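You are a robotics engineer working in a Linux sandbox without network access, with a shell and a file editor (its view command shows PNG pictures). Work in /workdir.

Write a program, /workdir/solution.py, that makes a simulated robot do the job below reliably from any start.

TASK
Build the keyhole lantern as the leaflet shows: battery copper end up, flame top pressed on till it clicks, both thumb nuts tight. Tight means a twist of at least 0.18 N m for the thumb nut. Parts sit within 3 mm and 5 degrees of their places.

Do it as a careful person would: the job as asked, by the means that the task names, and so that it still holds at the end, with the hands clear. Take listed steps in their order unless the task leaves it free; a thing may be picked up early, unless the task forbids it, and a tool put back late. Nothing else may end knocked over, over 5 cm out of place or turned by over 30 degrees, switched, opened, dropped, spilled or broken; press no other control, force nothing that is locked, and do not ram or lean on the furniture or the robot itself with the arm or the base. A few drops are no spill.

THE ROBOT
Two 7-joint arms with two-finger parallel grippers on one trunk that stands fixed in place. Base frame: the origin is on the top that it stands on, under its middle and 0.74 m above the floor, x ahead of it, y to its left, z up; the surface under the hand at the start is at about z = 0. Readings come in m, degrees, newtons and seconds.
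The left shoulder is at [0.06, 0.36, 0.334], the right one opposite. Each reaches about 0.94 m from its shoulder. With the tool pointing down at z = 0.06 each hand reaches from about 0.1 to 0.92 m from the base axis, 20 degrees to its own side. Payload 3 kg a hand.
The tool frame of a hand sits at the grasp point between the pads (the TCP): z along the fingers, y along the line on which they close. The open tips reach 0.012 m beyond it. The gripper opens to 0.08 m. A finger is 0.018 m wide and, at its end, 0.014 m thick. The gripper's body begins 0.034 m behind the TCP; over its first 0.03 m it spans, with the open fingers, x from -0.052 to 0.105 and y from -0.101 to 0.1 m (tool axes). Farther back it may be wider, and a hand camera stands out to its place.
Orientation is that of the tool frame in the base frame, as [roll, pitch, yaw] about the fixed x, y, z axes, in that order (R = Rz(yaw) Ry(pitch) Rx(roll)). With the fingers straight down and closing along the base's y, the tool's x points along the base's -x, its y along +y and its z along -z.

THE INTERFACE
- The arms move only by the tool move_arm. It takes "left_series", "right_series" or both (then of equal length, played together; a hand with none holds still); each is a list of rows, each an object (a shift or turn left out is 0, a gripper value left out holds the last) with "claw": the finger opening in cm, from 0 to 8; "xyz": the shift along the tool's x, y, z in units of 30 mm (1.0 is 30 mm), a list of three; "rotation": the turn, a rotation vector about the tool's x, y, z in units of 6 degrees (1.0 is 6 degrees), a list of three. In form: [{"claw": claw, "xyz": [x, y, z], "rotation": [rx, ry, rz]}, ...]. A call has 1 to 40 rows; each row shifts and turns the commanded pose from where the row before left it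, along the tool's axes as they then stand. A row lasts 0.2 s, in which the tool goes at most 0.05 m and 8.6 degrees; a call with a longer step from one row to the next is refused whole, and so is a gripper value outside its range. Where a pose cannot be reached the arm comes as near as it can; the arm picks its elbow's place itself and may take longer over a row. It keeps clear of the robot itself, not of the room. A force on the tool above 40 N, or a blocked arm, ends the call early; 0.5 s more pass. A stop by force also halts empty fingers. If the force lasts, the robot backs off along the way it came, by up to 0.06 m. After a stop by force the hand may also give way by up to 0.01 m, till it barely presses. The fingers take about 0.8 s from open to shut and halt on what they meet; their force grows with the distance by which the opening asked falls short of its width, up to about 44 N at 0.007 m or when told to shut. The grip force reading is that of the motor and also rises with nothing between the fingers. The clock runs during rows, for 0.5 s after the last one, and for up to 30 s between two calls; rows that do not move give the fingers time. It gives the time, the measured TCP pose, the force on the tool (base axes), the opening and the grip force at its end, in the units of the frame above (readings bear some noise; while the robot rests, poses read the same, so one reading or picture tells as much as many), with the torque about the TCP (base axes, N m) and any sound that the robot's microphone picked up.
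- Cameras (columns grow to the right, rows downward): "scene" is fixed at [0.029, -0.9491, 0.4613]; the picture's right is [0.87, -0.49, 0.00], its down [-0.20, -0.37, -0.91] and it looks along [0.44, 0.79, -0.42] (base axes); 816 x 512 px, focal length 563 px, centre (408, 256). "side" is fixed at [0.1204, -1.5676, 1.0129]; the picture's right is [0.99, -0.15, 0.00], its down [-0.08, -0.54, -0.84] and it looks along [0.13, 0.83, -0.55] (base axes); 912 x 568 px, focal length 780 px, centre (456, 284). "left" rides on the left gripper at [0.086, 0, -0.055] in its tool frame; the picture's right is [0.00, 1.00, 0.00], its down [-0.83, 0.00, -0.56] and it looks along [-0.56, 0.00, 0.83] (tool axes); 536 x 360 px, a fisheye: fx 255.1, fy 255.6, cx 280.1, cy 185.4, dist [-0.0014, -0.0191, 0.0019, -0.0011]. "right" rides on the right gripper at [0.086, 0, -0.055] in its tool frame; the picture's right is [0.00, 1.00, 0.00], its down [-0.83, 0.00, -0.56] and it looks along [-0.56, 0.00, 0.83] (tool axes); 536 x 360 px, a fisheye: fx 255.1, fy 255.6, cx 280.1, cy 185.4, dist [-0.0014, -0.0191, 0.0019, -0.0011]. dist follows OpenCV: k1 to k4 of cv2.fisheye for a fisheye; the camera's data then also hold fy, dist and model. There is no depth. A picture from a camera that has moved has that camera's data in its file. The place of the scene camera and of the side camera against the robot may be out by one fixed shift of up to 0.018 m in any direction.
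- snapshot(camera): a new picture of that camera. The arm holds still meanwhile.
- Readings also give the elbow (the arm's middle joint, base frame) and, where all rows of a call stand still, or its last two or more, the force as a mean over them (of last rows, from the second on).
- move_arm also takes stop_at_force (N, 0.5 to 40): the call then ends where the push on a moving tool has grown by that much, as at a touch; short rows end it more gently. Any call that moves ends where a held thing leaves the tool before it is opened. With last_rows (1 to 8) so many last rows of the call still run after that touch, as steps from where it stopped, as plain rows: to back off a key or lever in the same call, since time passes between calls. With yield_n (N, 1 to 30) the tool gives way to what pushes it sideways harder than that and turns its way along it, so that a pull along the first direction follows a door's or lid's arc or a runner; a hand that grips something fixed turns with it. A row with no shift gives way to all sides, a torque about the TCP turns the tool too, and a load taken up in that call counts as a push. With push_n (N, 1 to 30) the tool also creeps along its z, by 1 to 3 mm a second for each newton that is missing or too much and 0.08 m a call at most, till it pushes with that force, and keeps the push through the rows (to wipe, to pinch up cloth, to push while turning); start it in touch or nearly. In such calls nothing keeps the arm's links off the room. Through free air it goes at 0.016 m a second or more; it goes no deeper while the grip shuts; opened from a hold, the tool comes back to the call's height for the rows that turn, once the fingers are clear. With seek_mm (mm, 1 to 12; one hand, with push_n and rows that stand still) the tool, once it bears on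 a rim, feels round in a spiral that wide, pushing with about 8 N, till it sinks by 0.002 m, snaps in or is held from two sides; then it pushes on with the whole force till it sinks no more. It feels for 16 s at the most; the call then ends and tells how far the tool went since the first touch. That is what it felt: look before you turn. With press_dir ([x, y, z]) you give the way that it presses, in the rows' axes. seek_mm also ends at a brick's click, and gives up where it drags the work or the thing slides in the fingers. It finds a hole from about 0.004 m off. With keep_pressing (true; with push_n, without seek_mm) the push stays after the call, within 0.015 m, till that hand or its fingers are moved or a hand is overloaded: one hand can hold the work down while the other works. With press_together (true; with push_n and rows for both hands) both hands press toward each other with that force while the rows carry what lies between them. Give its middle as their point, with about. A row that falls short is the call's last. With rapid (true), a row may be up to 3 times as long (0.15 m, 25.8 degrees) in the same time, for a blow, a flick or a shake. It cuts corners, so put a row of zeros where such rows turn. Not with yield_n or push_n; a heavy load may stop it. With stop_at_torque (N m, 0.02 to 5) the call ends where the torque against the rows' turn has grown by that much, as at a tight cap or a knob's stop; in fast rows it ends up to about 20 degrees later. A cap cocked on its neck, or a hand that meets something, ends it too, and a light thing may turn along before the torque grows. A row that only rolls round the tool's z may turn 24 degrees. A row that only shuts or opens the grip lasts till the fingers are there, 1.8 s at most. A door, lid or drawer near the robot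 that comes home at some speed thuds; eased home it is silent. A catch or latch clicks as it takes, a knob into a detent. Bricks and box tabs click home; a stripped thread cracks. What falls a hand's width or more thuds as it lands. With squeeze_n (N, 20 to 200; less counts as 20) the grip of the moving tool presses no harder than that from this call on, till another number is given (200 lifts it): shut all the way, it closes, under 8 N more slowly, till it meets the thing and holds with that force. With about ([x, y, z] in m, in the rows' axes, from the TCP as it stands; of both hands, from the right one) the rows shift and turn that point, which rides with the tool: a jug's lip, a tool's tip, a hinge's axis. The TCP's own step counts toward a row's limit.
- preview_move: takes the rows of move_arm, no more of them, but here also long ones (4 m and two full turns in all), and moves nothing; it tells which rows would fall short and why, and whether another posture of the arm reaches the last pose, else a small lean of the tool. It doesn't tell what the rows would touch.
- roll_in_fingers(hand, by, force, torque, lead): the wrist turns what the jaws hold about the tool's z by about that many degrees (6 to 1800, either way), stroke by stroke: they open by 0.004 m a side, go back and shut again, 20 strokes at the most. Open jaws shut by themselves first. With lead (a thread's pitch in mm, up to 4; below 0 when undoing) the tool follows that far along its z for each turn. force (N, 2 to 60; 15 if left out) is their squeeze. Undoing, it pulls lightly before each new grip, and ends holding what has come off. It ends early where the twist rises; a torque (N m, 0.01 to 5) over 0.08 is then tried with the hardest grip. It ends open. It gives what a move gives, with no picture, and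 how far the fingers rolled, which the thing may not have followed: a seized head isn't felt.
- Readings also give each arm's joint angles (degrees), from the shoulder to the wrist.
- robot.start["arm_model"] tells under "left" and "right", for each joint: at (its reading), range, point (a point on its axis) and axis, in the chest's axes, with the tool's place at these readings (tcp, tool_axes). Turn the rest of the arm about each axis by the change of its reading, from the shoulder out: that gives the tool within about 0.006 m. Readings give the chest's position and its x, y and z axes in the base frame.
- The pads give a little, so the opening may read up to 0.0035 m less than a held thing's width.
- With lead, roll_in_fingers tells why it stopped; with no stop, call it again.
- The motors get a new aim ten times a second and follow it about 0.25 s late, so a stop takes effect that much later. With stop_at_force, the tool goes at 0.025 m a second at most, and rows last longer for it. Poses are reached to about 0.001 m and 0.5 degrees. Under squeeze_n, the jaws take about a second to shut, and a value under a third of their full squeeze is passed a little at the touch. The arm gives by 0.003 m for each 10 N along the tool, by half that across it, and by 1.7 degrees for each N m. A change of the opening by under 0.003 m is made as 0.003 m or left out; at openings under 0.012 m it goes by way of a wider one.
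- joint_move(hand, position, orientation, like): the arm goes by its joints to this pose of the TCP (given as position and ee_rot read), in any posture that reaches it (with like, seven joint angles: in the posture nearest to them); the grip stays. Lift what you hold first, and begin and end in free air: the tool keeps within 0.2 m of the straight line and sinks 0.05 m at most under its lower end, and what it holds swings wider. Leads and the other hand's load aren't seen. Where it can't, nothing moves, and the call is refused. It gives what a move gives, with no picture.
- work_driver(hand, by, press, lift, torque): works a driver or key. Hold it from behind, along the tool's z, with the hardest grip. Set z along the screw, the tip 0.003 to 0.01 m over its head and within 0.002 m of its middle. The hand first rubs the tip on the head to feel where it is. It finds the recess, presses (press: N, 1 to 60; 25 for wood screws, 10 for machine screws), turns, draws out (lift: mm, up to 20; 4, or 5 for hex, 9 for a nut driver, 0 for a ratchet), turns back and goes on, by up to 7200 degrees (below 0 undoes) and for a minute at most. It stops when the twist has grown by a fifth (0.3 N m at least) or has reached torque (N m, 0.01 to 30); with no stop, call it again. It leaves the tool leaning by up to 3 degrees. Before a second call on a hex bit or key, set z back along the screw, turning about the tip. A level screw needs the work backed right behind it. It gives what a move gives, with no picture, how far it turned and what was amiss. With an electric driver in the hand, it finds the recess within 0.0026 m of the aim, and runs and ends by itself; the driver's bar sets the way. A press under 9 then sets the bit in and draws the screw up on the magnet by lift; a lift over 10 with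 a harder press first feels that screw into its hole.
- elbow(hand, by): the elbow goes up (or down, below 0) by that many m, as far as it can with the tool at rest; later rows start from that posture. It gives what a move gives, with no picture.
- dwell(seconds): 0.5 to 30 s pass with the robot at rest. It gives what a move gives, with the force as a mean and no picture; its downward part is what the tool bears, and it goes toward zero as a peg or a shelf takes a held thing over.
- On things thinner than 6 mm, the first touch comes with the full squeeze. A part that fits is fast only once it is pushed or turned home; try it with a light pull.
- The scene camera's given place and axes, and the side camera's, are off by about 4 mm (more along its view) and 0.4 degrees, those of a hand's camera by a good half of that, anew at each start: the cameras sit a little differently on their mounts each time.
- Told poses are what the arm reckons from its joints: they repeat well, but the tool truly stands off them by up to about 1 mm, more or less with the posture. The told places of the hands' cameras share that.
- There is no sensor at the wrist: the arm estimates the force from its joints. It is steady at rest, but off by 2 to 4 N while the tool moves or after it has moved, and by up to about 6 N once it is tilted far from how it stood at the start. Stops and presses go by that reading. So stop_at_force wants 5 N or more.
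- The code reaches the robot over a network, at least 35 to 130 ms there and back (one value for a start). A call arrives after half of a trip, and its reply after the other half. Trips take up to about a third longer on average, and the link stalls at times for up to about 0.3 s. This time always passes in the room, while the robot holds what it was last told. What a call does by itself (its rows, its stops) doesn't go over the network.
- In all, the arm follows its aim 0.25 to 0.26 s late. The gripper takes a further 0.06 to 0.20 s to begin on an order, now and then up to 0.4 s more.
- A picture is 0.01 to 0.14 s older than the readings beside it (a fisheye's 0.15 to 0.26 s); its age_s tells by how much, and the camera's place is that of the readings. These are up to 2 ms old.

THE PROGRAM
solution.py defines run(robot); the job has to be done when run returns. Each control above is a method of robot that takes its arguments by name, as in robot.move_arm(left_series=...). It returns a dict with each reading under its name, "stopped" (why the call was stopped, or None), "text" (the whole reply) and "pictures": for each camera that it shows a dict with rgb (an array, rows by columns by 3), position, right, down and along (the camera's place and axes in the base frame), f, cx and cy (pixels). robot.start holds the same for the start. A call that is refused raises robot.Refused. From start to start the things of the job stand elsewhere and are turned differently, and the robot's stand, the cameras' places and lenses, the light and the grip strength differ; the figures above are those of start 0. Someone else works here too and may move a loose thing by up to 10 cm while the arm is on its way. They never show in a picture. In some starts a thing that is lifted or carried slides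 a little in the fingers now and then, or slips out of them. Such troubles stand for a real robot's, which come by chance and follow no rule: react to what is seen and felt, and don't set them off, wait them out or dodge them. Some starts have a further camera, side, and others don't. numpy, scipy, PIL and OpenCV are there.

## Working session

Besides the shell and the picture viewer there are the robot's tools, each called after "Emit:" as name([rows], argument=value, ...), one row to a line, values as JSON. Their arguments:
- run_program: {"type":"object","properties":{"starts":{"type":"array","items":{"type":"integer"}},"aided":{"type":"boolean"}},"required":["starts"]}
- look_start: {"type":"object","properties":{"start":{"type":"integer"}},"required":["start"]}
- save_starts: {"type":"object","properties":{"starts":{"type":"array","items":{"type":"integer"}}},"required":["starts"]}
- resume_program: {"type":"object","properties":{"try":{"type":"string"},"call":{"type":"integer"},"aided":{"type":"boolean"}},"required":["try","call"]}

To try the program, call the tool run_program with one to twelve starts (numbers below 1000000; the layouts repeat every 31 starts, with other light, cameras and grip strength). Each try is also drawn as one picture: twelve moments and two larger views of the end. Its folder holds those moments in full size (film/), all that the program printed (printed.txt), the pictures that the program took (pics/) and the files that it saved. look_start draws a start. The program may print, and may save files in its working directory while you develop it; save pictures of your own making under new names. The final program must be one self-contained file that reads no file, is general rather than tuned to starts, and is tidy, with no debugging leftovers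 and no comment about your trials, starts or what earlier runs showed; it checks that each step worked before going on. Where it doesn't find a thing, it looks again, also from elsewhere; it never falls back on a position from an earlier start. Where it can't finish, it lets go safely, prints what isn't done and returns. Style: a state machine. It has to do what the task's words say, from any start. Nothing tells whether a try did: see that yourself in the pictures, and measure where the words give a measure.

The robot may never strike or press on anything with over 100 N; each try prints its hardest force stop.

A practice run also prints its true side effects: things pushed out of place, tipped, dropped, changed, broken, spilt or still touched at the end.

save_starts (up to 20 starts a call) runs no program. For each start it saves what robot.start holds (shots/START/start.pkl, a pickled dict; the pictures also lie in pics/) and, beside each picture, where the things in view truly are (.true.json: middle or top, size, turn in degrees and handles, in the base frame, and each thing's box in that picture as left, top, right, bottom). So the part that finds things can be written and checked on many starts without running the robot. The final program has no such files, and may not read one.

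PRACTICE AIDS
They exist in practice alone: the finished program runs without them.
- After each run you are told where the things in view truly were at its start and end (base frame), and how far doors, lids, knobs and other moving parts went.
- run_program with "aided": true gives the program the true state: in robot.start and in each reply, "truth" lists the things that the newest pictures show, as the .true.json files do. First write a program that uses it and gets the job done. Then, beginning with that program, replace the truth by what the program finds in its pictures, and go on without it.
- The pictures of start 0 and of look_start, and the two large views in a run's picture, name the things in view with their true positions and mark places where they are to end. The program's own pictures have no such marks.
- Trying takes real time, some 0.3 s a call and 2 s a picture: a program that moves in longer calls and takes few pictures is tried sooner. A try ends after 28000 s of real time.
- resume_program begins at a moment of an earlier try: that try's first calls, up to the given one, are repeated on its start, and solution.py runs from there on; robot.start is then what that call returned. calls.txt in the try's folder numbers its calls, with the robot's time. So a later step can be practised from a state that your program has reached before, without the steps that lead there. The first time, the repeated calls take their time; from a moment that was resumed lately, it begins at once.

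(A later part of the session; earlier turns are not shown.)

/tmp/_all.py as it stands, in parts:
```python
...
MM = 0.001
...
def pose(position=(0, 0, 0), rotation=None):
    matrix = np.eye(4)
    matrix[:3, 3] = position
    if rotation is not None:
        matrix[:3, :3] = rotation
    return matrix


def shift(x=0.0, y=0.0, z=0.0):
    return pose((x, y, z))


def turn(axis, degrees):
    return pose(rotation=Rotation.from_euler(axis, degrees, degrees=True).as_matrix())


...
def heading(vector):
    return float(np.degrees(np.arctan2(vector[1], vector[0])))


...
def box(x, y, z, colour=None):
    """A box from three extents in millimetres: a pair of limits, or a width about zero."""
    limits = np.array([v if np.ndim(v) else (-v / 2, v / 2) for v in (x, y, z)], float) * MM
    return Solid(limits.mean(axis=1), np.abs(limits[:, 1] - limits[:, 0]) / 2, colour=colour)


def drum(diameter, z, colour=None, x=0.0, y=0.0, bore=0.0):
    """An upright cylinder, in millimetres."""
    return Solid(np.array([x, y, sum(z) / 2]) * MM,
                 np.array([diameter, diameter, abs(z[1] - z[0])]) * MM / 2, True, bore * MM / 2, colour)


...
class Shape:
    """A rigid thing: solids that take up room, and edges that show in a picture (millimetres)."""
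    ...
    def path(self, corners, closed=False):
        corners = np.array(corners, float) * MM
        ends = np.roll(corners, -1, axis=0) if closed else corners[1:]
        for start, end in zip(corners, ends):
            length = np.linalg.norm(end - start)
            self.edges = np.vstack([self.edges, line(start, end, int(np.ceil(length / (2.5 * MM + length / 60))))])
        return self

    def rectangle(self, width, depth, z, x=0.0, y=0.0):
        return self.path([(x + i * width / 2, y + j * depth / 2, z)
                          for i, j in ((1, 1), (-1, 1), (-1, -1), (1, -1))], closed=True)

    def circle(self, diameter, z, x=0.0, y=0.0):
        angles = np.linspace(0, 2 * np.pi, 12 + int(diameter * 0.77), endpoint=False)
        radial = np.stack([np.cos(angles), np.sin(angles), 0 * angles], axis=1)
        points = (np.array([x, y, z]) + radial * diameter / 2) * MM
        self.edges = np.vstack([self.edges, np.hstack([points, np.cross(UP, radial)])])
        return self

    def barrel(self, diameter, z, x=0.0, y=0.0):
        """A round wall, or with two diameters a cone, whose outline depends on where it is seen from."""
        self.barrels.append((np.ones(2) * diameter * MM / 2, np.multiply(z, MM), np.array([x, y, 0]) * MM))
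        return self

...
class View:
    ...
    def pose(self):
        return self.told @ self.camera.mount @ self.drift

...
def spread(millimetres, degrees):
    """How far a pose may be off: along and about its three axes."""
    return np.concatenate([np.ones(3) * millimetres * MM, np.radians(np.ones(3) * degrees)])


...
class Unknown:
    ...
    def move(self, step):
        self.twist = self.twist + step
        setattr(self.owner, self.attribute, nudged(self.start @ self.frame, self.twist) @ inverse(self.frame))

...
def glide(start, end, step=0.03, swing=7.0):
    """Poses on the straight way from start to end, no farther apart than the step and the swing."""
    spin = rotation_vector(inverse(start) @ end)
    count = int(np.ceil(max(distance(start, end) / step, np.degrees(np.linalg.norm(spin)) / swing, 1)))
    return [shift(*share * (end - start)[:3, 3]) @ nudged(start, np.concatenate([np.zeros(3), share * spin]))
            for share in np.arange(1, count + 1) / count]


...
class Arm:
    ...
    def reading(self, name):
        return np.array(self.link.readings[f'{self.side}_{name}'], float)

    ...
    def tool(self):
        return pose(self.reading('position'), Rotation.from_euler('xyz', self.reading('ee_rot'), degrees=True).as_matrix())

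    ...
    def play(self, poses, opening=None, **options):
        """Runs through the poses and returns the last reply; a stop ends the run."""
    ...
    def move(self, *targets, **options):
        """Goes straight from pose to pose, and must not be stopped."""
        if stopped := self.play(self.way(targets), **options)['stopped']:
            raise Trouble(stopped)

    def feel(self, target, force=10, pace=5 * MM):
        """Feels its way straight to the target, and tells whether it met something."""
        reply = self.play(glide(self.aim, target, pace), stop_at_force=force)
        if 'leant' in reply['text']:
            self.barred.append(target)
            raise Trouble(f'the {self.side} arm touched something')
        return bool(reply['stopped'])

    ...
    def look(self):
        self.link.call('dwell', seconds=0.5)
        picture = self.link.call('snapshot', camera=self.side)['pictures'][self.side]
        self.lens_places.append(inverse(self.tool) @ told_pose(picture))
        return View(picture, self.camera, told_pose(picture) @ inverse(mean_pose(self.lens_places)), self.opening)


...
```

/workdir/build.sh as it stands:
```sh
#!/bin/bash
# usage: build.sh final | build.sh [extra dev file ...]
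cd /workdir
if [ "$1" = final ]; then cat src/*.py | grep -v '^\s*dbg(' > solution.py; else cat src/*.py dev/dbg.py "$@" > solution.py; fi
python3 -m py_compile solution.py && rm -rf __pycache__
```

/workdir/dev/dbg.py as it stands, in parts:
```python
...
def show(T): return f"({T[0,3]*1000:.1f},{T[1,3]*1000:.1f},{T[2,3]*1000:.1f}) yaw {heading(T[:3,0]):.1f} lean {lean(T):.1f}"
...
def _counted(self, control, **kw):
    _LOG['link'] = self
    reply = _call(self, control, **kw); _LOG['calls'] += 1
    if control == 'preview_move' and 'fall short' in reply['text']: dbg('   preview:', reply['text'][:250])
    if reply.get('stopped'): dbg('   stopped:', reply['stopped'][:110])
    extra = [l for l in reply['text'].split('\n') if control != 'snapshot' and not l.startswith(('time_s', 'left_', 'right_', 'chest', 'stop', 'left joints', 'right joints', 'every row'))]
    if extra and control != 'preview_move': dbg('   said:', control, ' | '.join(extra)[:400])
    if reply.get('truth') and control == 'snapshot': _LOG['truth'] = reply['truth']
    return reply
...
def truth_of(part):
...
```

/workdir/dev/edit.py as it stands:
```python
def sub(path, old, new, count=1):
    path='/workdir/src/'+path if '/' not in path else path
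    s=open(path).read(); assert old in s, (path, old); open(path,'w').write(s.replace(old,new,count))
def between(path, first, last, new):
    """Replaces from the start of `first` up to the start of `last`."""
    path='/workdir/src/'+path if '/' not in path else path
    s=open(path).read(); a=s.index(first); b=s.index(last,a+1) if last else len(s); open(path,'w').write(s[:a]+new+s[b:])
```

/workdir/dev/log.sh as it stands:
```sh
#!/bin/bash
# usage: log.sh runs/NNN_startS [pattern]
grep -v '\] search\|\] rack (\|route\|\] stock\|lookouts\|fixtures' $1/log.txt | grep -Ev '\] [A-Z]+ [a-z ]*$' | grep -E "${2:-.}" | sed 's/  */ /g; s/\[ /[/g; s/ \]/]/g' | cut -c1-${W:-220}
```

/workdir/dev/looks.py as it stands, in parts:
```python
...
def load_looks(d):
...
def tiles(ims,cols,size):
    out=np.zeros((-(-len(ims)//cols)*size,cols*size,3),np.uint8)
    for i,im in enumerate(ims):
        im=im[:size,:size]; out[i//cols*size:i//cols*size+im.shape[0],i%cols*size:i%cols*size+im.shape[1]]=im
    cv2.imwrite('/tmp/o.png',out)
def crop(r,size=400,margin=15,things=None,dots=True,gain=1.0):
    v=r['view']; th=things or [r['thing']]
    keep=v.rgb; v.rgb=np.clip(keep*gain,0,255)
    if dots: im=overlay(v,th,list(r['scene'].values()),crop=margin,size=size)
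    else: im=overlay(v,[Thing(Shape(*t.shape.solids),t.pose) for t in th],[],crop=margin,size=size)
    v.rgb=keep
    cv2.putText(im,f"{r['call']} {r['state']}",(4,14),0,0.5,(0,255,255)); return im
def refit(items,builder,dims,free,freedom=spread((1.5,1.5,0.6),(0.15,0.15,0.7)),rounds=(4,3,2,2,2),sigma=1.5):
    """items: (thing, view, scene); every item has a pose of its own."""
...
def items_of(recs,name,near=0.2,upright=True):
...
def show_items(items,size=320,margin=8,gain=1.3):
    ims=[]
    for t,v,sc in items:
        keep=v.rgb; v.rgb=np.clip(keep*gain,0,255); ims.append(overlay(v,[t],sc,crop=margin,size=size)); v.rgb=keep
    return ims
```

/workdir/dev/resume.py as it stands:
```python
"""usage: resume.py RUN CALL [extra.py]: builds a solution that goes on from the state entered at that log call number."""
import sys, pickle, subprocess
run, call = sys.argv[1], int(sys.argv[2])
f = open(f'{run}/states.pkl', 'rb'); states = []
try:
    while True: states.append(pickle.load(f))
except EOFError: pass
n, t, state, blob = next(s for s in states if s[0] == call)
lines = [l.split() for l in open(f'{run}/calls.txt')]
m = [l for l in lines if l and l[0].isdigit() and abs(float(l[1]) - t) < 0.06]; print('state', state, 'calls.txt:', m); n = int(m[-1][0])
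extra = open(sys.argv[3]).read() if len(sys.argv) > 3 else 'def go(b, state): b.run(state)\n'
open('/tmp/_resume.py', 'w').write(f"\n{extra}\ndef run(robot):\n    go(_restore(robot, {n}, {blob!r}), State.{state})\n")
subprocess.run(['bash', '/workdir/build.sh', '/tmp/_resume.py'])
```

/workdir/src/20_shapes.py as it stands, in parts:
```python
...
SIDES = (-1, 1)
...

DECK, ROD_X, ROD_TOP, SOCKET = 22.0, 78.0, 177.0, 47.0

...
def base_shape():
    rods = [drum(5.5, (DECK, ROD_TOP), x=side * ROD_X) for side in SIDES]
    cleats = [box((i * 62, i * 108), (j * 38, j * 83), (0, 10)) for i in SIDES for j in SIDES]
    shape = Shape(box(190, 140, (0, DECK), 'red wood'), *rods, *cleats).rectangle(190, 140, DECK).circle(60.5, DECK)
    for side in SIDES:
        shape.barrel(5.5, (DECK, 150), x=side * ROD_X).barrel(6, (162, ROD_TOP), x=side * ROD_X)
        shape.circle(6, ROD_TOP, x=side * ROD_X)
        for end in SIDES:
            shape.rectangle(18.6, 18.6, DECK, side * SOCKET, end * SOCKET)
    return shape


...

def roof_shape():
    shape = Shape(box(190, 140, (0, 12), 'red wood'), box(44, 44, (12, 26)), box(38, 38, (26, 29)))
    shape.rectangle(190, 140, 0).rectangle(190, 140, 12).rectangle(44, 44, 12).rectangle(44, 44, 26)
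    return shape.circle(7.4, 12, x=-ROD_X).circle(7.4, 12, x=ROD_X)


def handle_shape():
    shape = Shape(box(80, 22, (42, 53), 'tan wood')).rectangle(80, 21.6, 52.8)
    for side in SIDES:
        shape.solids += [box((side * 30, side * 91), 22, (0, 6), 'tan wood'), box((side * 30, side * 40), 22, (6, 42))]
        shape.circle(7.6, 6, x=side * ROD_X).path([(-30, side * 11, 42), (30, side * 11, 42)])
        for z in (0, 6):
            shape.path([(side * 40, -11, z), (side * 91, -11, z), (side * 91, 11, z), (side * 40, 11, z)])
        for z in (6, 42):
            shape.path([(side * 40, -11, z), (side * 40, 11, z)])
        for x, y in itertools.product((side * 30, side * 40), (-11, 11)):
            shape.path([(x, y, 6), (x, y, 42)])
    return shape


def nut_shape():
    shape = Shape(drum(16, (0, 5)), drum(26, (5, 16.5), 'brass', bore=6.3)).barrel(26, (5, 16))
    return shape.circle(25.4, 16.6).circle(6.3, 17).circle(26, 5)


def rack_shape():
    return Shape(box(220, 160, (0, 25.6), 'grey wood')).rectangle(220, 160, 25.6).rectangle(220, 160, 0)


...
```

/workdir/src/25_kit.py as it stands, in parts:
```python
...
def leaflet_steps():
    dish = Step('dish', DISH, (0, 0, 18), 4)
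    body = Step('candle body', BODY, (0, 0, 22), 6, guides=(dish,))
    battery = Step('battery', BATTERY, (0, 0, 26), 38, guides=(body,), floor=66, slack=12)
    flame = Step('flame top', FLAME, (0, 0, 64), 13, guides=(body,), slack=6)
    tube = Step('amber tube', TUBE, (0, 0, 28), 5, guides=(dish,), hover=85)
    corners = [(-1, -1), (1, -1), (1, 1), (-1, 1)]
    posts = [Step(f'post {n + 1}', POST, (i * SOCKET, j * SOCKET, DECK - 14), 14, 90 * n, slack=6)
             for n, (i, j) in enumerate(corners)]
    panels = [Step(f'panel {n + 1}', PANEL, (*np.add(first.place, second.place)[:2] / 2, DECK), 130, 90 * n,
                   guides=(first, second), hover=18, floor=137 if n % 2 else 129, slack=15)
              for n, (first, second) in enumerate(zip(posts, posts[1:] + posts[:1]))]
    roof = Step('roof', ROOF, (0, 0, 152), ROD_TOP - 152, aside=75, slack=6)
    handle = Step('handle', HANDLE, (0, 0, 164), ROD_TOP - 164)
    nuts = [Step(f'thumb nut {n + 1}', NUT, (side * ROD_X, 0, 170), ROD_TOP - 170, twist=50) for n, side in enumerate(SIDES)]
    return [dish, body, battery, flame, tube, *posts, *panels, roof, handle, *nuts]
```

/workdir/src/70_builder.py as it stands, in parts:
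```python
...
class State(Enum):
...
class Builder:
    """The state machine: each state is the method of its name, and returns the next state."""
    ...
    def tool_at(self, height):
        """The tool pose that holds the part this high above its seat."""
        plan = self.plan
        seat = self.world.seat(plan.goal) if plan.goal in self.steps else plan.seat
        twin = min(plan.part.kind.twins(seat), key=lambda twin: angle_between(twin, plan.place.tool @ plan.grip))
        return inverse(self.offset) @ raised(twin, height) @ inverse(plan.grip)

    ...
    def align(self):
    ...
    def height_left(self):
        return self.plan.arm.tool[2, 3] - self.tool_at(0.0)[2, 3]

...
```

```bash
cd /workdir && cat dev/t_dims.py | head -30; cat > /tmp/t.py <<'EOF'
exec(open('/workdir/dev/looks.py').read())
recs,cams=load_looks('runs/023_start6')
R={r['call']:r for r in recs}
tiles([crop(R[c],400,m,dots=d,gain=1.1) for c,d,m in ((906,1,10),(916,0,40),(924,0,25),(825,1,5),(860,1,5),(837,1,5))],3,400)
EOF
python3 /tmp/t.py
```

```text
exec(open('/workdir/dev/looks.py').read())
recs,cams=load_looks('runs/012_start6'); recs=[r for r in recs if r['state']!='SURVEY']
def dish(d=59,h=15,di=53,ds=39,hs=9,dw=37,hw=4,dt=58,ds2=53):
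    sh=Shape(drum(d,(0,4)),drum(d,(4,hs),bore=37),drum(d,(hs,h),bore=min(di,ds2)))
    return sh.circle(d,0.5).circle(d,h).circle(di,h).circle(ds,hs).circle(ds2,hs).circle(dw,4).barrel(d,(0,h))
def body(d=36,h=42,b=16.5,z0=0.5): return Shape(drum(d,(0,4)),drum(d,(4,h),bore=15)).circle(d,z0).circle(d,h).circle(b,h).barrel(d,(0,42))
def batt(d=14,h=49,c=33.5,dp=5.4,hp=50.5,z0=0.3): return Shape(drum(d,(0,h)),drum(dp,(h,hp))).circle(d,z0).circle(d,c).circle(d,h).circle(dp,hp).barrel(d,(0,49))
def flame(d=36,h=20,c=1,f0=4,f1=9,z1=27,f2=1.5,z2=40,z0=0.3,hc=19):
    return Shape(drum(d,(0,h)),drum(3,(h,38))).circle(d,z0).circle(d,hc).circle(d-2*c,h).barrel(d,(0,19)).barrel((f0,f1),(20.5,z1)).barrel((f1,f2),(z1,z2))
def tube(d=51,h=98,b=45,z0=0.3): return Shape(drum(d,(0,h),bore=b)).barrel(d,(0,98)).circle(d,z0).circle(d,h).circle(b,h)
import inspect
ims=[]
def go(name,f,free,rs=recs,pick=(0,3),**kw):
    d={k:p.default for k,p in inspect.signature(f).parameters.items()}
    print(name,end=': '); d,it=refit(items_of(rs,name,**kw),f,d,free); ims.extend(show_items([it[i] for i in pick]))
if __name__=='__main__':
    go('dish',dish,['d','h','di','ds','hs','dw','ds2'],[r for r in recs if r['call']<100])
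    go('candle body',body,['d','h','b'],[r for r in recs if r['call']<165])
    go('battery',batt,['d','h','c','dp','hp'],[r for r in recs if r['call']<205])
    go('flame top',flame,['d','h','c','hc','f0','f1','z1','f2'],[r for r in recs if r['call']<215])
    go('amber tube',tube,['d','h','b'])
    tiles(ims,5,320)Traceback (most recent call last):
  File "/tmp/t.py", line 4, in <module>
    tiles([crop(R[c],400,m,dots=d,gain=1.1) for c,d,m in ((906,1,10),(916,0,40),(924,0,25),(825,1,5),(860,1,5),(837,1,5))],3,400)
                ~^^^
KeyError: 924
```

View /tmp/o.png

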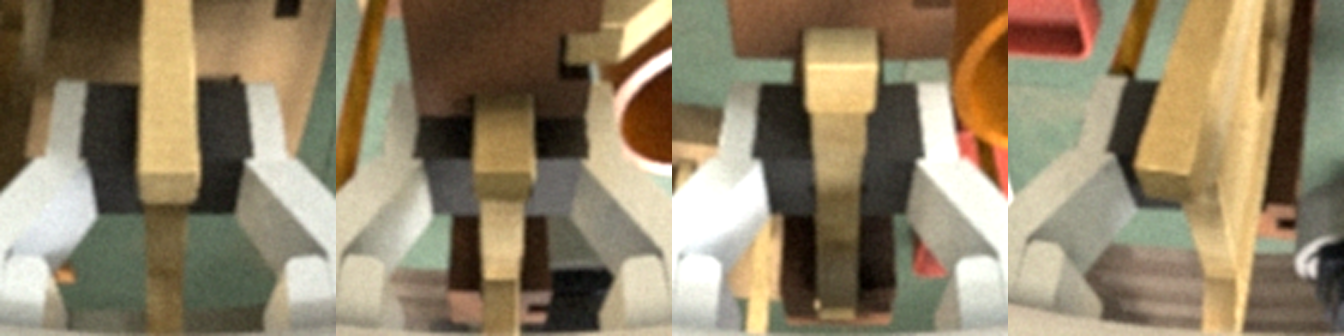

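```bash
cd /workdir && sed -i 's/(924,0,25)/(920,0,15)/' /tmp/t.py && rm /tmp/o.png && python3 /tmp/t.py
```

```text
(no output)
```

View /tmp/o.png

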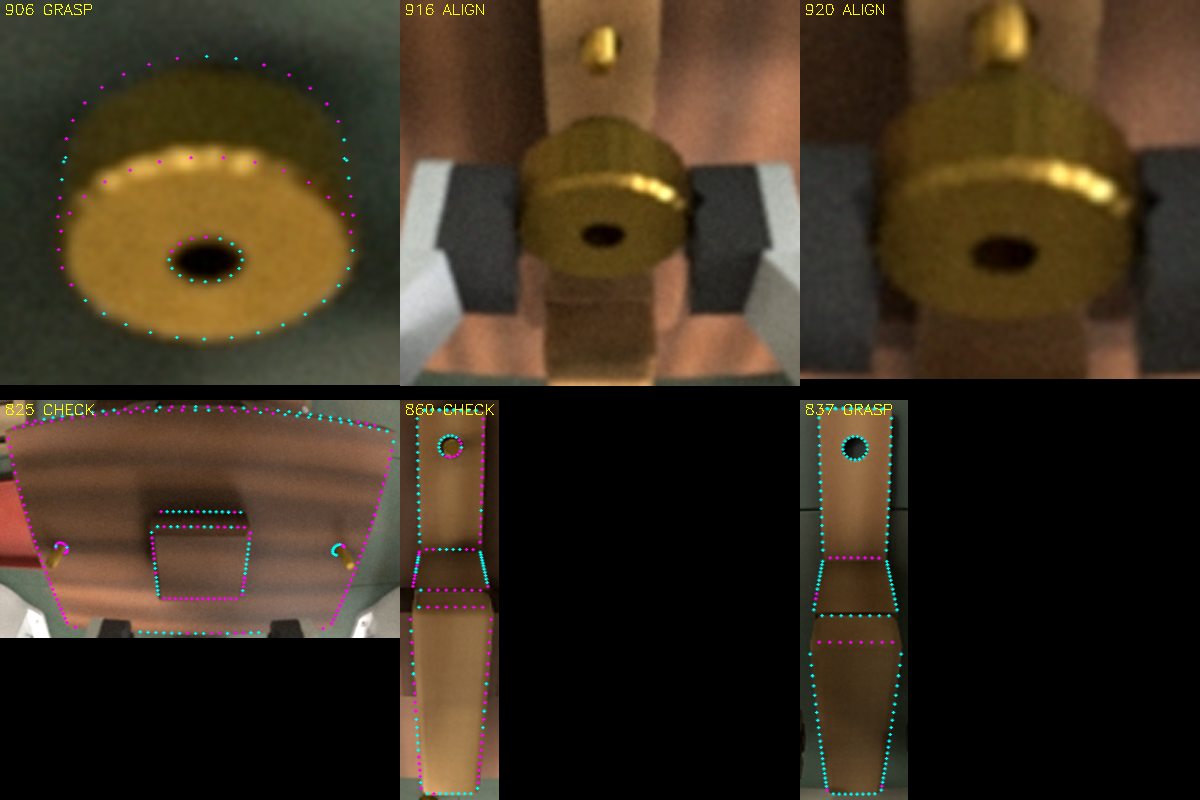

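```bash
cd /workdir && cat > /tmp/t.py <<'EOF'
exec(open('/workdir/dev/looks.py').read())
import inspect
recs=[]
for d in ('runs/023_start6','runs/018_start6'): recs+=load_looks(d)[0]
ims=[]
def go(name,f,free,pick=(0,3),near=0.26):
    d={k:p.default for k,p in inspect.signature(f).parameters.items()}
    items=[]
    for t,v,sc in items_of(recs,name,near):
        z=t.pose[2,3]*1000; want=[h for h in (0,152 if name=='roof' else 164) if abs(z-h)<3]
        if want: t.pose[2,3]=want[0]*MM; items.append((t,v,sc))
    print(name,end=': '); d,it=refit(items,f,d,free,freedom=spread((1.5,1.5,0.12),(0.1,0.1,0.7)),rounds=(5,4,3,2,2,2)); ims.extend(show_items([it[i] for i in pick],400,gain=1.1))
def nut(d=25.6,z0=6,z1=16,dt=24.5,h=17.3,b=6.3,d0=25.6):
    return Shape(drum(16,(0,5)),drum(min(d,d0,dt),(z0,h-0.1),bore=b)).barrel(d,(6,16)).circle(dt,h).circle(b,h).circle(d0,z0)
def roof(w=190,dp=140,h=12,w0=190,dp0=140,k=44,kh=26,kt=38,kth=29,hole=7.4,hx=78):
    sh=Shape(box(min(w,w0),min(dp,dp0),(0,h)),box(k,k,(h,kh)),box(kt,kt,(kh,kth)))
    sh.rectangle(w0,dp0,0).rectangle(w,dp,h).rectangle(k,k,h).rectangle(k,k,kh)
    return sh.circle(hole,h,x=-hx).circle(hole,h,x=hx)
def handle(w=22,f=6,L=91,xo=40,xi=30,hs=42,xt=37,ht=53.5,wt=21.6,hole=7.6,hx=78,hb=42):
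    sh=Shape(box(2*xt,wt,(hb,ht))).rectangle(2*xt,wt,ht); y=w/2
    for s in SIDES:
        sh.solids+=[box((s*xi,s*L),w,(0,f)),box((s*xi,s*xo),w,(f,hs))]
        sh.circle(hole,f,x=s*hx).path([(-30,s*y,hb),(30,s*y,hb)])
        for z in (0,f): sh.path([(s*xo,-y,z),(s*L,-y,z),(s*L,y,z),(s*xo,y,z)])
        for z in (f,hs): sh.path([(s*xo,-y,z),(s*xo,y,z)])
        for x,yy in itertools.product((s*xi,s*xo),(-y,y)): sh.path([(x,yy,f),(x,yy,hs)])
    return sh
go('thumb nut',nut,['d','z0','dt','h','b'],pick=(1,4),near=0.15)
go('roof',roof,['w','dp','h','k','kh','hole','hx','dp0'],pick=(1,4))
go('handle',handle,['w','f','L','xo','hs','xt','ht','wt','hole','hx','xi'],pick=(1,-1))
tiles(ims,3,400)
EOF
python3 /tmp/t.py
```

```text
thumb nut: d=25.52(0.36) z0=6.77(0.57) dt=24.09(0.16) h=17.14(0.40) b=5.94(0.10) | support 0.6 n 10 dz 0.0
roof: w=189.82(0.24) dp=139.25(0.17) h=12.53(0.12) k=43.96(0.10) kh=25.91(0.12) hole=6.94(0.11) hx=77.82(0.12) dp0=139.13(0.23) | support 0.71 n 14 dz 0.0
handle: w=21.95(0.04) f=7.47(0.08) L=91.47(0.08) xo=39.93(0.06) hs=41.72(0.11) xt=40.25(0.08) ht=52.29(0.07) wt=21.71(0.05) hole=7.57(0.06) hx=78.45(0.07) xi=30.33(0.09) | support 0.86 n 28 dz 0.01
```

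View /tmp/o.png

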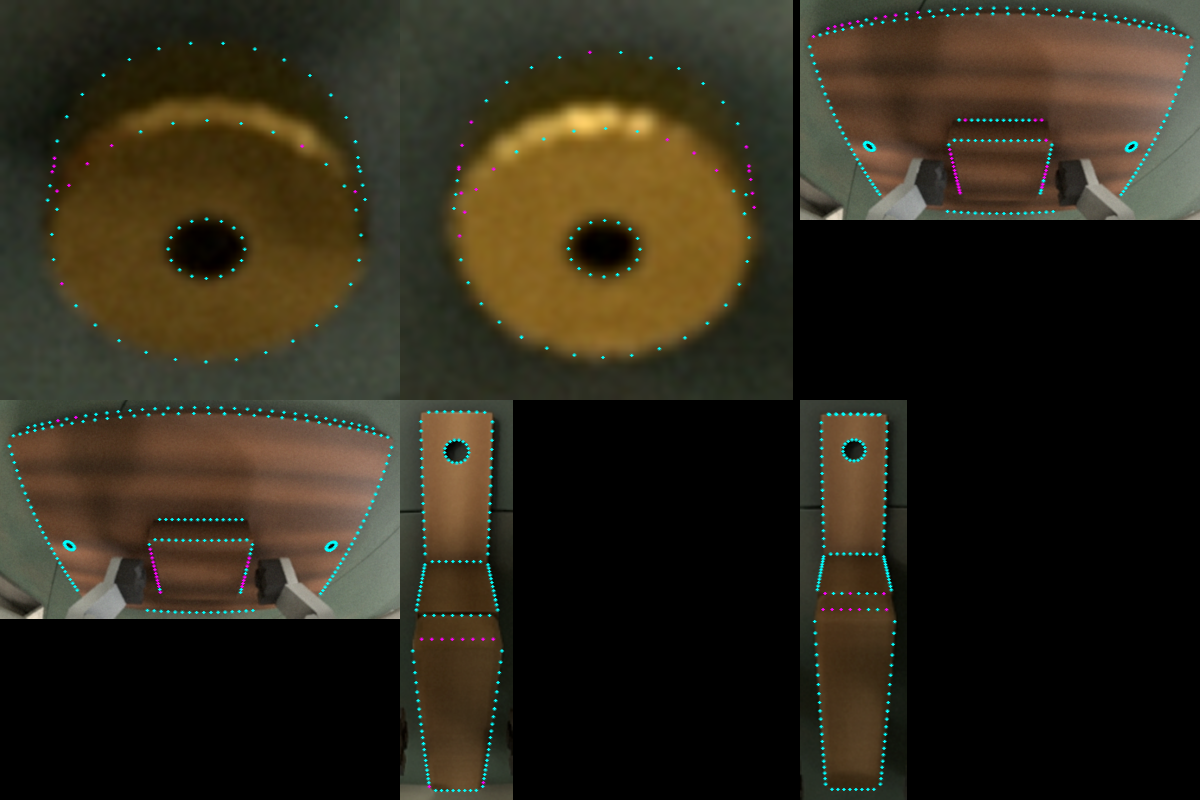

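```bash
cd /workdir && cat > /tmp/e4.py <<'EOF'
exec(open('/workdir/dev/edit.py').read())
between('20_shapes.py',"def roof_shape","def rack_shape",'''def roof_shape():
    shape = Shape(box(189.8, 139.2, (0, 12.4), 'red wood'), box(44, 44, (12, 26)), box(38, 38, (26, 29)))
    shape.rectangle(189.8, 139.2, 0).rectangle(189.8, 139.2, 12.4).rectangle(44, 44, 12.4).rectangle(44, 44, 26)
    return shape.circle(7, 12.4, x=-ROD_X).circle(7, 12.4, x=ROD_X)


def handle_shape():
    foot, toe = 7.5, 91.4
    shape = Shape(box(80, 22, (42, 52.3), 'tan wood'), box(74, 16, (52, 54))).rectangle(80.4, 21.8, 52.3)
    for side in SIDES:
        shape.solids += [box((side * 30.3, side * toe), 22, (0, foot), 'tan wood'), box((side * 30.3, side * 40), 22, (foot, 42))]
        shape.circle(7.6, foot, x=side * 78.4).path([(-30, side * 11, 42), (30, side * 11, 42)])
        for z in (0, foot):
            shape.path([(side * 40, -11, z), (side * toe, -11, z), (side * toe, 11, z), (side * 40, 11, z)])
        for z in (foot, 41.7):
            shape.path([(side * 40, -11, z), (side * 40, 11, z)])
        for x, y in itertools.product((side * 30.3, side * 40), (-11, 11)):
            shape.path([(x, y, foot), (x, y, 42)])
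    return shape


def nut_shape():
    shape = Shape(drum(16, (0, 6.5)), drum(25.5, (6.5, 16.5), 'brass', bore=6)).barrel(25.6, (6.5, 16))
    return shape.circle(24.4, 17.1).circle(6, 17.1).circle(25.6, 6.5)


''')
sub('20_shapes.py',"22.0, 78.0, 177.0, 47.0","22.0, 78.0, 178.0, 47.0")
sub('20_shapes.py',"shape.circle(6, ROD_TOP, x","shape.circle(6, ROD_TOP - 0.5, x")
sub('25_kit.py',"(side * ROD_X, 0, 170), ROD_TOP - 170","(side * ROD_X, 0, 172), ROD_TOP - 172")
EOF
python3 /tmp/e4.py; grep -E "ALIGN|APPROACH" runs/023_start6/log.txt | tail -2
cat > /tmp/x.py <<'EOF'
def go(b, state):
    arm = b.plan.arm; part = b.plan.part
    b.align()
    def say(t, r=None):
        arm.look(); part.pose = b.plan.seat
        print(t, 'left %.1f' % (b.height_left()*1000), 'yaw %.0f' % heading(arm.tool[:3,0]), arm.opening, arm.reading('ft_force'), arm.reading('ft_torque'), truth_of(part), r and r['stopped'], r and [l for l in r['text'].split('\n') if not l.startswith(('time_s','left','right','chest'))])
    say('brink')
    for h in (7.5, 6.5, 5.5):
        arm.move(b.tool_at(h*MM)); say(h)
    for k in range(2):
        r = arm.play([arm.aim @ shift(z=0.15*MM*i) @ turn('z', 22*i) for i in (1,2)]); say('turn', r)
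    r = b.link.call('roll_in_fingers', hand=arm.side, by=180, lead=1.0, force=15); say('roll', r)
EOF
python3 dev/resume.py runs/023_start6 $(grep -E "ALIGN" runs/023_start6/log.txt | tail -1 | tr -d '[' | cut -d' ' -f1) /tmp/x.py
```

```text
[897 1209s] APPROACH thumb nut
[913 1229s] ALIGN thumb nut
state ALIGN calls.txt: [['912', '1228.8', 's', 'joint_move']]
```

Emit:
resume_program(try="023_start6", call=913, aided=true)

```text
start 6: the program ran to its end; ended at 1268 s after 28 calls; force stops 0; side effects: none; picture: runs/024_start6/film.png
truly, at the start (base frame, m): grooved post middle [0.392, 0.371, 0.084], turned -95.0 degrees; lantern panel middle [0.357, 0.234, 0.072], turned -95.0 degrees; grooved post middle [0.471, 0.364, 0.084], turned -95.0 degrees; lantern panel middle [0.398, 0.231, 0.072], turned -95.0 degrees; grooved post middle [0.386, 0.311, 0.084], turned -95.0 degrees; lantern panel middle [0.44, 0.227, 0.072], turned -95.0 degrees; grooved post middle [0.466, 0.304, 0.084], turned -95.0 degrees; lantern panel middle [0.482, 0.223, 0.072], turned -95.0 degrees; candle dish middle [0.161, 0.069, 0.008], turned 37.0 degrees; candle body middle [0.147, -0.244, 0.021], turned 149.0 degrees; battery middle [0.336, -0.227, 0.025], turned 105.0 degrees; amber tube middle [0.135, -0.02, 0.049], turned -90.0 degrees; lantern roof middle [0.462, -0.413, 0.015], turned 37.0 degrees; lantern handle middle [0.452, -0.042, 0.027], turned 96.0 degrees; flame top middle [0.208, -0.203, 0.02], turned -1.0 degrees; thumb nut middle [0.293, -0.333, 0.009], turned -82.0 degrees
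truly, at the end (base frame, m): grooved post middle [0.361, -0.042, 0.08], turned 90.0 degrees; lantern panel middle [0.361, 0.005, 0.086], turned -89.0 degrees; grooved post middle [0.266, 0.051, 0.08], turned -90.0 degrees; lantern panel middle [0.313, 0.051, 0.086], turned 0.0 degrees; grooved post middle [0.36, 0.052, 0.08], turned -180.0 degrees; lantern panel middle [0.266, 0.005, 0.086], turned -89.0 degrees; grooved post middle [0.267, -0.043, 0.08], turned 0.0 degrees; lantern panel middle [0.474, 0.142, 0.058], turned 85.0 degrees; candle dish middle [0.314, 0.004, 0.026], turned 83.0 degrees; amber tube middle [0.314, 0.004, 0.077], turned -30.0 degrees; lantern roof middle [0.314, 0.005, 0.167], turned 91.0 degrees; lantern handle middle [0.313, 0.006, 0.191], turned 91.0 degrees; thumb nut middle [0.293, -0.333, 0.009], turned -82.0 degrees; thumb nut middle [0.287, -0.118, 0.009], turned -147.0 degrees; lantern base middle [0.313, 0.005, 0.089], turned -90.0 degrees; battery block middle [0.235, -0.318, 0.01], turned -90.0 degrees
brink left 9.5 yaw -90 0.0248 [-1.4 -1.  -0.4] [0.18 0.04 0.13] TRUE-est [-0.  -1.9 12.8] yaw -125.5 tilt 0 z [0.183, 0.2] None None
7.5 left 7.8 yaw -90 0.0248 [-0.5 -0.3 -0.7] [-0.04  0.06  0.29] TRUE-est [-0.  -0.9 11.8] yaw -125.5 tilt 0 z [0.181, 0.198] None None
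6.5 left 6.7 yaw -90 0.0246 [-0.5  0.   0.3] [-0.02 -0.03  0.13] TRUE-est [-0.   2.1 10.8] yaw -137.5 tilt 13 z [0.176, 0.201] None None
5.5 left 6.7 yaw -90 0.0246 [-1.  -0.7  3.3] [-0.05 -0.02  0.14] TRUE-est [-0.   2.1 10.8] yaw -137.5 tilt 13 z [0.176, 0.201] None None
turn left 6.5 yaw -134 0.0246 [-0.9  0.2  2.2] [-0.03  0.01  0.11] TRUE-est [ 3.   1.1 10.8] yaw -181.5 tilt 12 z [0.176, 0.201] None []
turn left 6.4 yaw -178 0.0246 [-1.1 -0.7  3.6] [-0.16  0.    0.13] TRUE-est [3.  0.1 9.8] yaw -224.5 tilt 12 z [0.176, 0.2] None []
roll left 8.2 yaw 180 0.0 [-0.4 -0.9 -1.7] [-0.09  0.1  -0.03] TRUE-est [ -27.   -43.9 -169.2] yaw -237.5 tilt 0 z [0.0, 0.017] the grip shut on nothing ['heard: thud', 'fingers rolled: 100.0', 'strokes: 2', 'stopped: the grip shut on nothing']
```

```bash
cd /workdir; cat > /tmp/x1.py <<'EOF'
def go(b, state):
    arm = b.plan.arm; part = b.plan.part
    def say(t, r=None):
        arm.look(); part.pose = b.plan.seat
        print(t, 'left %.1f' % (b.height_left()*1000), 'yaw %.0f' % heading(arm.tool[:3,0]), arm.opening, arm.reading('ft_force'), arm.reading('ft_torque')[2], truth_of(part), r and [l for l in r['text'].split('\n') if not l.startswith(('time_s','left','right','chest'))] or '')
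    say('brink')
    for h in (7, 6, 5, 4):
        arm.move(b.tool_at(h*MM)); say(h)
    for k in range(2):
        r = arm.play([arm.aim @ shift(z=0.1*MM*i) @ turn('z', 22*i) for i in (1,2)]); say('turn', r)
    for k in range(2):
        r = b.link.call('roll_in_fingers', hand=arm.side, by=360, lead=1.0, force=15); say('roll', r)
def run(robot):
    b = Builder(robot); b.steps[:] = b.steps[-2:-1]
    b.insert = lambda: State.END
    Builder.insert = lambda self: State.END; del b.insert
    b.run(); go(b, None)
EOF
bash build.sh /tmp/x1.py
```

```text
(no output)
```

Emit:
run_program(starts=[4], aided=true)

```text
start 4: the program ran to its end; ended at 145 s after 92 calls; force stops 0; side effects: ln nut0 is still touched; picture: runs/025_start4/film.png
truly, at the start (base frame, m): grooved post middle [0.405, 0.455, 0.084], turned -94.0 degrees; lantern panel middle [0.372, 0.318, 0.072], turned -94.0 degrees; grooved post middle [0.484, 0.449, 0.084], turned -94.0 degrees; lantern panel middle [0.414, 0.315, 0.072], turned -94.0 degrees; grooved post middle [0.4, 0.395, 0.084], turned -94.0 degrees; lantern panel middle [0.456, 0.312, 0.072], turned -94.0 degrees; grooved post middle [0.48, 0.39, 0.084], turned -94.0 degrees; lantern panel middle [0.498, 0.309, 0.072], turned -94.0 degrees; candle dish middle [0.295, -0.322, 0.008], turned -25.0 degrees; candle body middle [0.105, 0.072, 0.021], turned -135.0 degrees; battery middle [0.323, -0.074, 0.025], turned 57.0 degrees; amber tube middle [0.134, -0.08, 0.049], turned -20.0 degrees; lantern roof middle [0.429, -0.163, 0.015], turned -99.0 degrees; lantern handle middle [0.451, 0.097, 0.027], turned -92.0 degrees; flame top middle [0.38, -0.3, 0.02], turned -95.0 degrees; thumb nut middle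 [0.208, -0.082, 0.009], turned 52.0 degrees
truly, at the end (base frame, m): grooved post middle [0.405, 0.455, 0.084], turned -94.0 degrees; lantern panel middle [0.372, 0.318, 0.072], turned -94.0 degrees; grooved post middle [0.484, 0.449, 0.084], turned -94.0 degrees; lantern panel middle [0.414, 0.315, 0.072], turned -94.0 degrees; grooved post middle [0.4, 0.395, 0.084], turned -94.0 degrees; lantern panel middle [0.456, 0.312, 0.072], turned -94.0 degrees; grooved post middle [0.48, 0.39, 0.084], turned -94.0 degrees; lantern panel middle [0.498, 0.309, 0.072], turned -94.0 degrees; candle dish middle [0.295, -0.322, 0.008], turned -25.0 degrees; candle body middle [0.105, 0.072, 0.021], turned -135.0 degrees; battery middle [0.323, -0.074, 0.025], turned 57.0 degrees; amber tube middle [0.134, -0.08, 0.049], turned -20.0 degrees; lantern roof middle [0.429, -0.163, 0.015], turned -99.0 degrees; lantern handle middle [0.451, 0.097, 0.027], turned -92.0 degrees; flame top middle [0.38, -0.3, 0.02], turned -95.0 degrees; thumb nut middle [0.367, -0.451, 0.009], turned -43.0 degrees
Not done: thumb nut 1
brink left 2.7 yaw -60 0.0247 [ 0.3 -0.6  0.6] 0.13 TRUE-est [-1.  -0.   2.7] yaw 37.0 tilt 0 z [0.003, 0.02] 
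7 left 7.0 yaw -60 0.0247 [ 1.2 -0.2  0.4] 0.03 TRUE-est [ 0.  -0.   6.7] yaw 37.0 tilt 0 z [0.007, 0.024] 
6 left 5.7 yaw -60 0.0247 [ 1.4 -0.2  0. ] 0.15 TRUE-est [ 0.  -0.   5.8] yaw 37.0 tilt 0 z [0.006, 0.023] 
5 left 4.5 yaw -60 0.0247 [ 1.2 -0.4 -0.2] 0.12 TRUE-est [ 0.  -0.   4.7] yaw 37.0 tilt 0 z [0.004, 0.022] 
4 left 3.3 yaw -60 0.0247 [ 1.2 -0.3 -0.2] 0.03 TRUE-est [ 0.  -0.   3.8] yaw 37.0 tilt 0 z [0.003, 0.02] 
turn left 3.1 yaw -105 0.0247 [-0.1 -0.7  1. ] 0.14 TRUE-est [-3.  -0.   3.8] yaw -6.0 tilt 11 z [0.001, 0.023] 
turn left 3.3 yaw -148 0.0247 [ 0.7 -1.8  1.4] -0.08 TRUE-est [-6.   1.   4.7] yaw -51.0 tilt 21 z [-0.002, 0.027] 
roll left 3.8 yaw 32 0.0394 [ 1.1 -0.3  1.6] -0.1 TRUE-est [-9.   3.   0.7] yaw -43.0 tilt 0 z [0.0, 0.017] ['fingers rolled: 360.0', 'strokes: 3']
roll left 7.6 yaw 32 0.0007 [0.6 0.5 1.8] 0.04 TRUE-est [-13.    9.    0.7] yaw -43.0 tilt 0 z [0.0, 0.017] ['fingers rolled: 0.0', 'strokes: 0', 'stopped: the jaws are shut, and hold nothing']
```

```bash
cd /workdir && sed -i "s/if reply.get('truth') and control == 'snapshot': _LOG/if reply.get('truth'): _LOG/" dev/dbg.py; W=150 bash dev/log.sh runs/025_start4 'plan|place|locat|width'; cat > /tmp/x.py <<'EOF'
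def go(b, state):
    arm = b.plan.arm; part = b.plan.part
    def say(t, r=None):
        part.pose = arm.tool @ b.plan.grip
        print(t, show(arm.tool), arm.opening, arm.reading('ft_force'), truth_of(part))
    arm.move(b.plan.place.knee, b.tool_at(0.03)); arm.look(); say('high')
    for s in (1, 1, -1, -1):
        r = arm.play([arm.aim @ turn('z', s*22*i) for i in (1,2)]); say('turn', r)
    for s in (1, -1):
        r = arm.play([arm.aim @ shift(z=0.1*MM*i) @ turn('z', s*22*i) for i in (1,2)]); say('turn+', r)
    for h in (2, 1, 0, -1, -2, -3):
        arm.move(b.tool_at(h*MM)) if h < 2 else arm.feel(b.tool_at(h*MM)); say(h)
EOF
python3 dev/resume.py runs/025_start4 $(grep -E "ALIGN" runs/025_start4/log.txt | tail -1 | tr -d '[' | cut -d' ' -f1) /tmp/x.py; grep ALIGN runs/025_start4/log.txt
```

```text
[42 54s] plan clear spot right (209.5,-82.1,21.6) yaw -45.0 lean 165.0 1.5
[47 85s] located [1.34 0.1 -0.29 -0. 0. -0.] 0.61 TRUE-est [-0.5 -0.8 1.4] yaw -83.0 tilt 0 z [0.0, 0.017]
[51 90s] located [-0.09 0.07 0.57 -0. 0. -0.] 0.56 TRUE-est [-0.5 -0.6 0.8] yaw -83.0 tilt 0 z [0.0, 0.017]
[53 92s] width 0.0247 41.4 [0.5 0.2 3.1]
[56 95s] place (380.0,-460.0,22.0) yaw -60.0 lean 165.1 0.1
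state ALIGN calls.txt: [['57', '98.2', 's', 'joint_move'], ['58', '98.2', 's', 'preview_move']]
[58 98s] ALIGN thumb nut
```

```bash
cd /workdir && cat > /tmp/x.py <<'EOF'
def go(b, state):
    b.steps[:] = b.steps[-2:-1]
    insert = Builder.insert
    Builder.insert = lambda self: State.END if self.plan.goal.twist else insert(self)
    b.run(state)
    arm = b.plan.arm; part = b.plan.part
    def say(t, r=None):
        part.pose = b.plan.seat
        print(t, 'left %.1f' % (b.height_left()*1000), 'yaw %.0f' % heading(arm.tool[:3,0]), arm.opening, arm.reading('ft_force'), arm.reading('ft_torque')[2], truth_of(part), r and [l for l in r['text'].split('\n') if not l.startswith(('time_s','left','right','chest'))] or '')
    say('brink')
    for h in (8, 7, 6, 5):
        arm.move(b.tool_at(h*MM)); say(h)
    arm.look()
    for k in range(2):
        r = arm.play([arm.aim @ shift(z=0.1*MM*i) @ turn('z', 22*i) for i in (1,2)]); say('turn', r)
    arm.look()
    for k in range(2):
        r = b.link.call('roll_in_fingers', hand=arm.side, by=360, lead=1.0, force=15); say('roll', r)
    arm.look(); arm.look()
EOF
python3 dev/resume.py runs/025_start4 58 /tmp/x.py
```

```text
state ALIGN calls.txt: [['57', '98.2', 's', 'joint_move'], ['58', '98.2', 's', 'preview_move']]
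```

Emit:
resume_program(try="025_start4", call=58, aided=true)

```text
start 4: the program ran to its end; ended at 211 s after 56 calls; force stops 0; side effects: none; picture: runs/026_start4/film.png
truly, at the start (base frame, m): grooved post middle [0.405, 0.455, 0.084], turned -94.0 degrees; lantern panel middle [0.372, 0.318, 0.072], turned -94.0 degrees; grooved post middle [0.484, 0.449, 0.084], turned -94.0 degrees; lantern panel middle [0.414, 0.315, 0.072], turned -94.0 degrees; grooved post middle [0.4, 0.395, 0.084], turned -94.0 degrees; lantern panel middle [0.456, 0.312, 0.072], turned -94.0 degrees; grooved post middle [0.48, 0.39, 0.084], turned -94.0 degrees; lantern panel middle [0.498, 0.309, 0.072], turned -94.0 degrees; candle dish middle [0.295, -0.322, 0.008], turned -25.0 degrees; candle body middle [0.105, 0.072, 0.021], turned -135.0 degrees; battery middle [0.323, -0.074, 0.025], turned 57.0 degrees; amber tube middle [0.134, -0.08, 0.049], turned -20.0 degrees; lantern roof middle [0.429, -0.163, 0.015], turned -99.0 degrees; lantern handle middle [0.451, 0.097, 0.027], turned -92.0 degrees; flame top middle [0.38, -0.3, 0.02], turned -95.0 degrees; thumb nut middle [0.208, -0.082, 0.009], turned 52.0 degrees
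truly, at the end (base frame, m): grooved post middle [0.405, 0.455, 0.084], turned -94.0 degrees; lantern panel middle [0.372, 0.318, 0.072], turned -94.0 degrees; grooved post middle [0.484, 0.449, 0.084], turned -94.0 degrees; lantern panel middle [0.414, 0.315, 0.072], turned -94.0 degrees; grooved post middle [0.4, 0.395, 0.084], turned -94.0 degrees; lantern panel middle [0.456, 0.312, 0.072], turned -94.0 degrees; grooved post middle [0.48, 0.39, 0.084], turned -94.0 degrees; lantern panel middle [0.498, 0.309, 0.072], turned -94.0 degrees; candle dish middle [0.295, -0.322, 0.008], turned -25.0 degrees; candle body middle [0.105, 0.072, 0.021], turned -135.0 degrees; battery middle [0.323, -0.074, 0.025], turned 57.0 degrees; amber tube middle [0.134, -0.08, 0.049], turned -20.0 degrees; lantern roof middle [0.429, -0.163, 0.015], turned -99.0 degrees; lantern handle middle [0.451, 0.097, 0.027], turned -92.0 degrees; flame top middle [0.38, -0.3, 0.02], turned -95.0 degrees; thumb nut middle [0.312, -0.003, 0.184], turned 73.0 degrees
Not done: thumb nut 1
brink left 9.0 yaw -93 0.0247 [ 0.  -0.8  0.4] 0.13 TRUE-est [-0.4 -1.  10. ] yaw 66.7 tilt 0 z [0.181, 0.198] 
8 left 7.8 yaw -93 0.0245 [ 0.2 -0.9  1.1] 0.22 TRUE-est [-0.4 -0.   8. ] yaw 70.7 tilt 1 z [0.179, 0.197] 
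7 left 6.0 yaw -93 0.0245 [-0.2  0.1 -1.4] 0.21 TRUE-est [-0.4 -0.   6. ] yaw 71.7 tilt 0 z [0.178, 0.195] 
6 left 6.0 yaw -93 0.0242 [-0.5 -0.7  1.1] 0.21 TRUE-est [-0.4 -0.   6. ] yaw 71.7 tilt 0 z [0.178, 0.195] 
5 left 6.0 yaw -93 0.0242 [-0.8 -1.2  3.9] 0.18 TRUE-est [-0.4 -0.   6. ] yaw 71.7 tilt 0 z [0.178, 0.195] 
turn left 6.1 yaw -137 0.0242 [2.7 0.  4.5] 0.24 TRUE-est [-0.4 -0.   6. ] yaw 27.7 tilt 0 z [0.178, 0.195] 
turn left 6.0 yaw 179 0.0242 [-1.2 -1.1  3.3] 0.08 TRUE-est [-0.4 -0.   6. ] yaw -16.3 tilt 0 z [0.178, 0.195] 
roll left 4.5 yaw 179 0.0386 [ 0.6 -1.4  1.3] -0.11 TRUE-est [-1.4 -0.   5. ] yaw -14.3 tilt 0 z [0.177, 0.194] ['fingers rolled: 360.0', 'strokes: 3']
roll left 3.0 yaw 179 0.0386 [-0.1 -1.1  1.6] 0.25 TRUE-est [-1.4 -0.   4. ] yaw -14.3 tilt 0 z [0.176, 0.193] ['fingers rolled: 360.0', 'strokes: 3']
```

```bash
cd /workdir && grep INSERT runs/026_start4/log.txt; cat > /tmp/x.py <<'EOF'
def go(b, state):
    b.steps[:] = b.steps[-2:-1]
    arm = b.plan.arm; part = b.plan.part
    def say(t, r=None):
        part.pose = b.plan.seat
        print(t, 'left %.1f' % (b.height_left()*1000), 'yaw %.0f' % heading(arm.tool[:3,0]), arm.reading('ft_force'), arm.reading('ft_torque')[2], truth_of(part).split('yaw')[-1], r and (r['stopped'] or '')[:70], r and r.get('heard') or '')
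    arm.look()
    h = 5.0
    def at(a): return b.tool_at(h*MM) @ turn('z', a)
    arm.move(arm.aim @ turn('z', -50)); arm.move(at(-50)); say('set')
    for k in range(27):
        poses = []
        for a in (-30, -10, 10, 30, 50):
            h -= 20/360; poses.append(at(a))
        r = arm.play([arm.aim] + poses, 0.0, stop_at_torque=0.5)
        if k in (0, 1, 5, 10, 15) or k > 18 or r['stopped']: say(k, r)
        arm.play([arm.aim] + glide(arm.aim, at(-50), swing=21), 0.031)
    arm.look(); arm.look()
EOF
python3 dev/resume.py runs/026_start4 $(grep -E "INSERT" runs/026_start4/log.txt | tail -1 | tr -d '[' | cut -d' ' -f1) /tmp/x.py
```

```text
[66 107s] INSERT thumb nut
[98 147s] INSERT thumb nut
state INSERT calls.txt: [['98', '146.7', 's', 'move_arm']]
```

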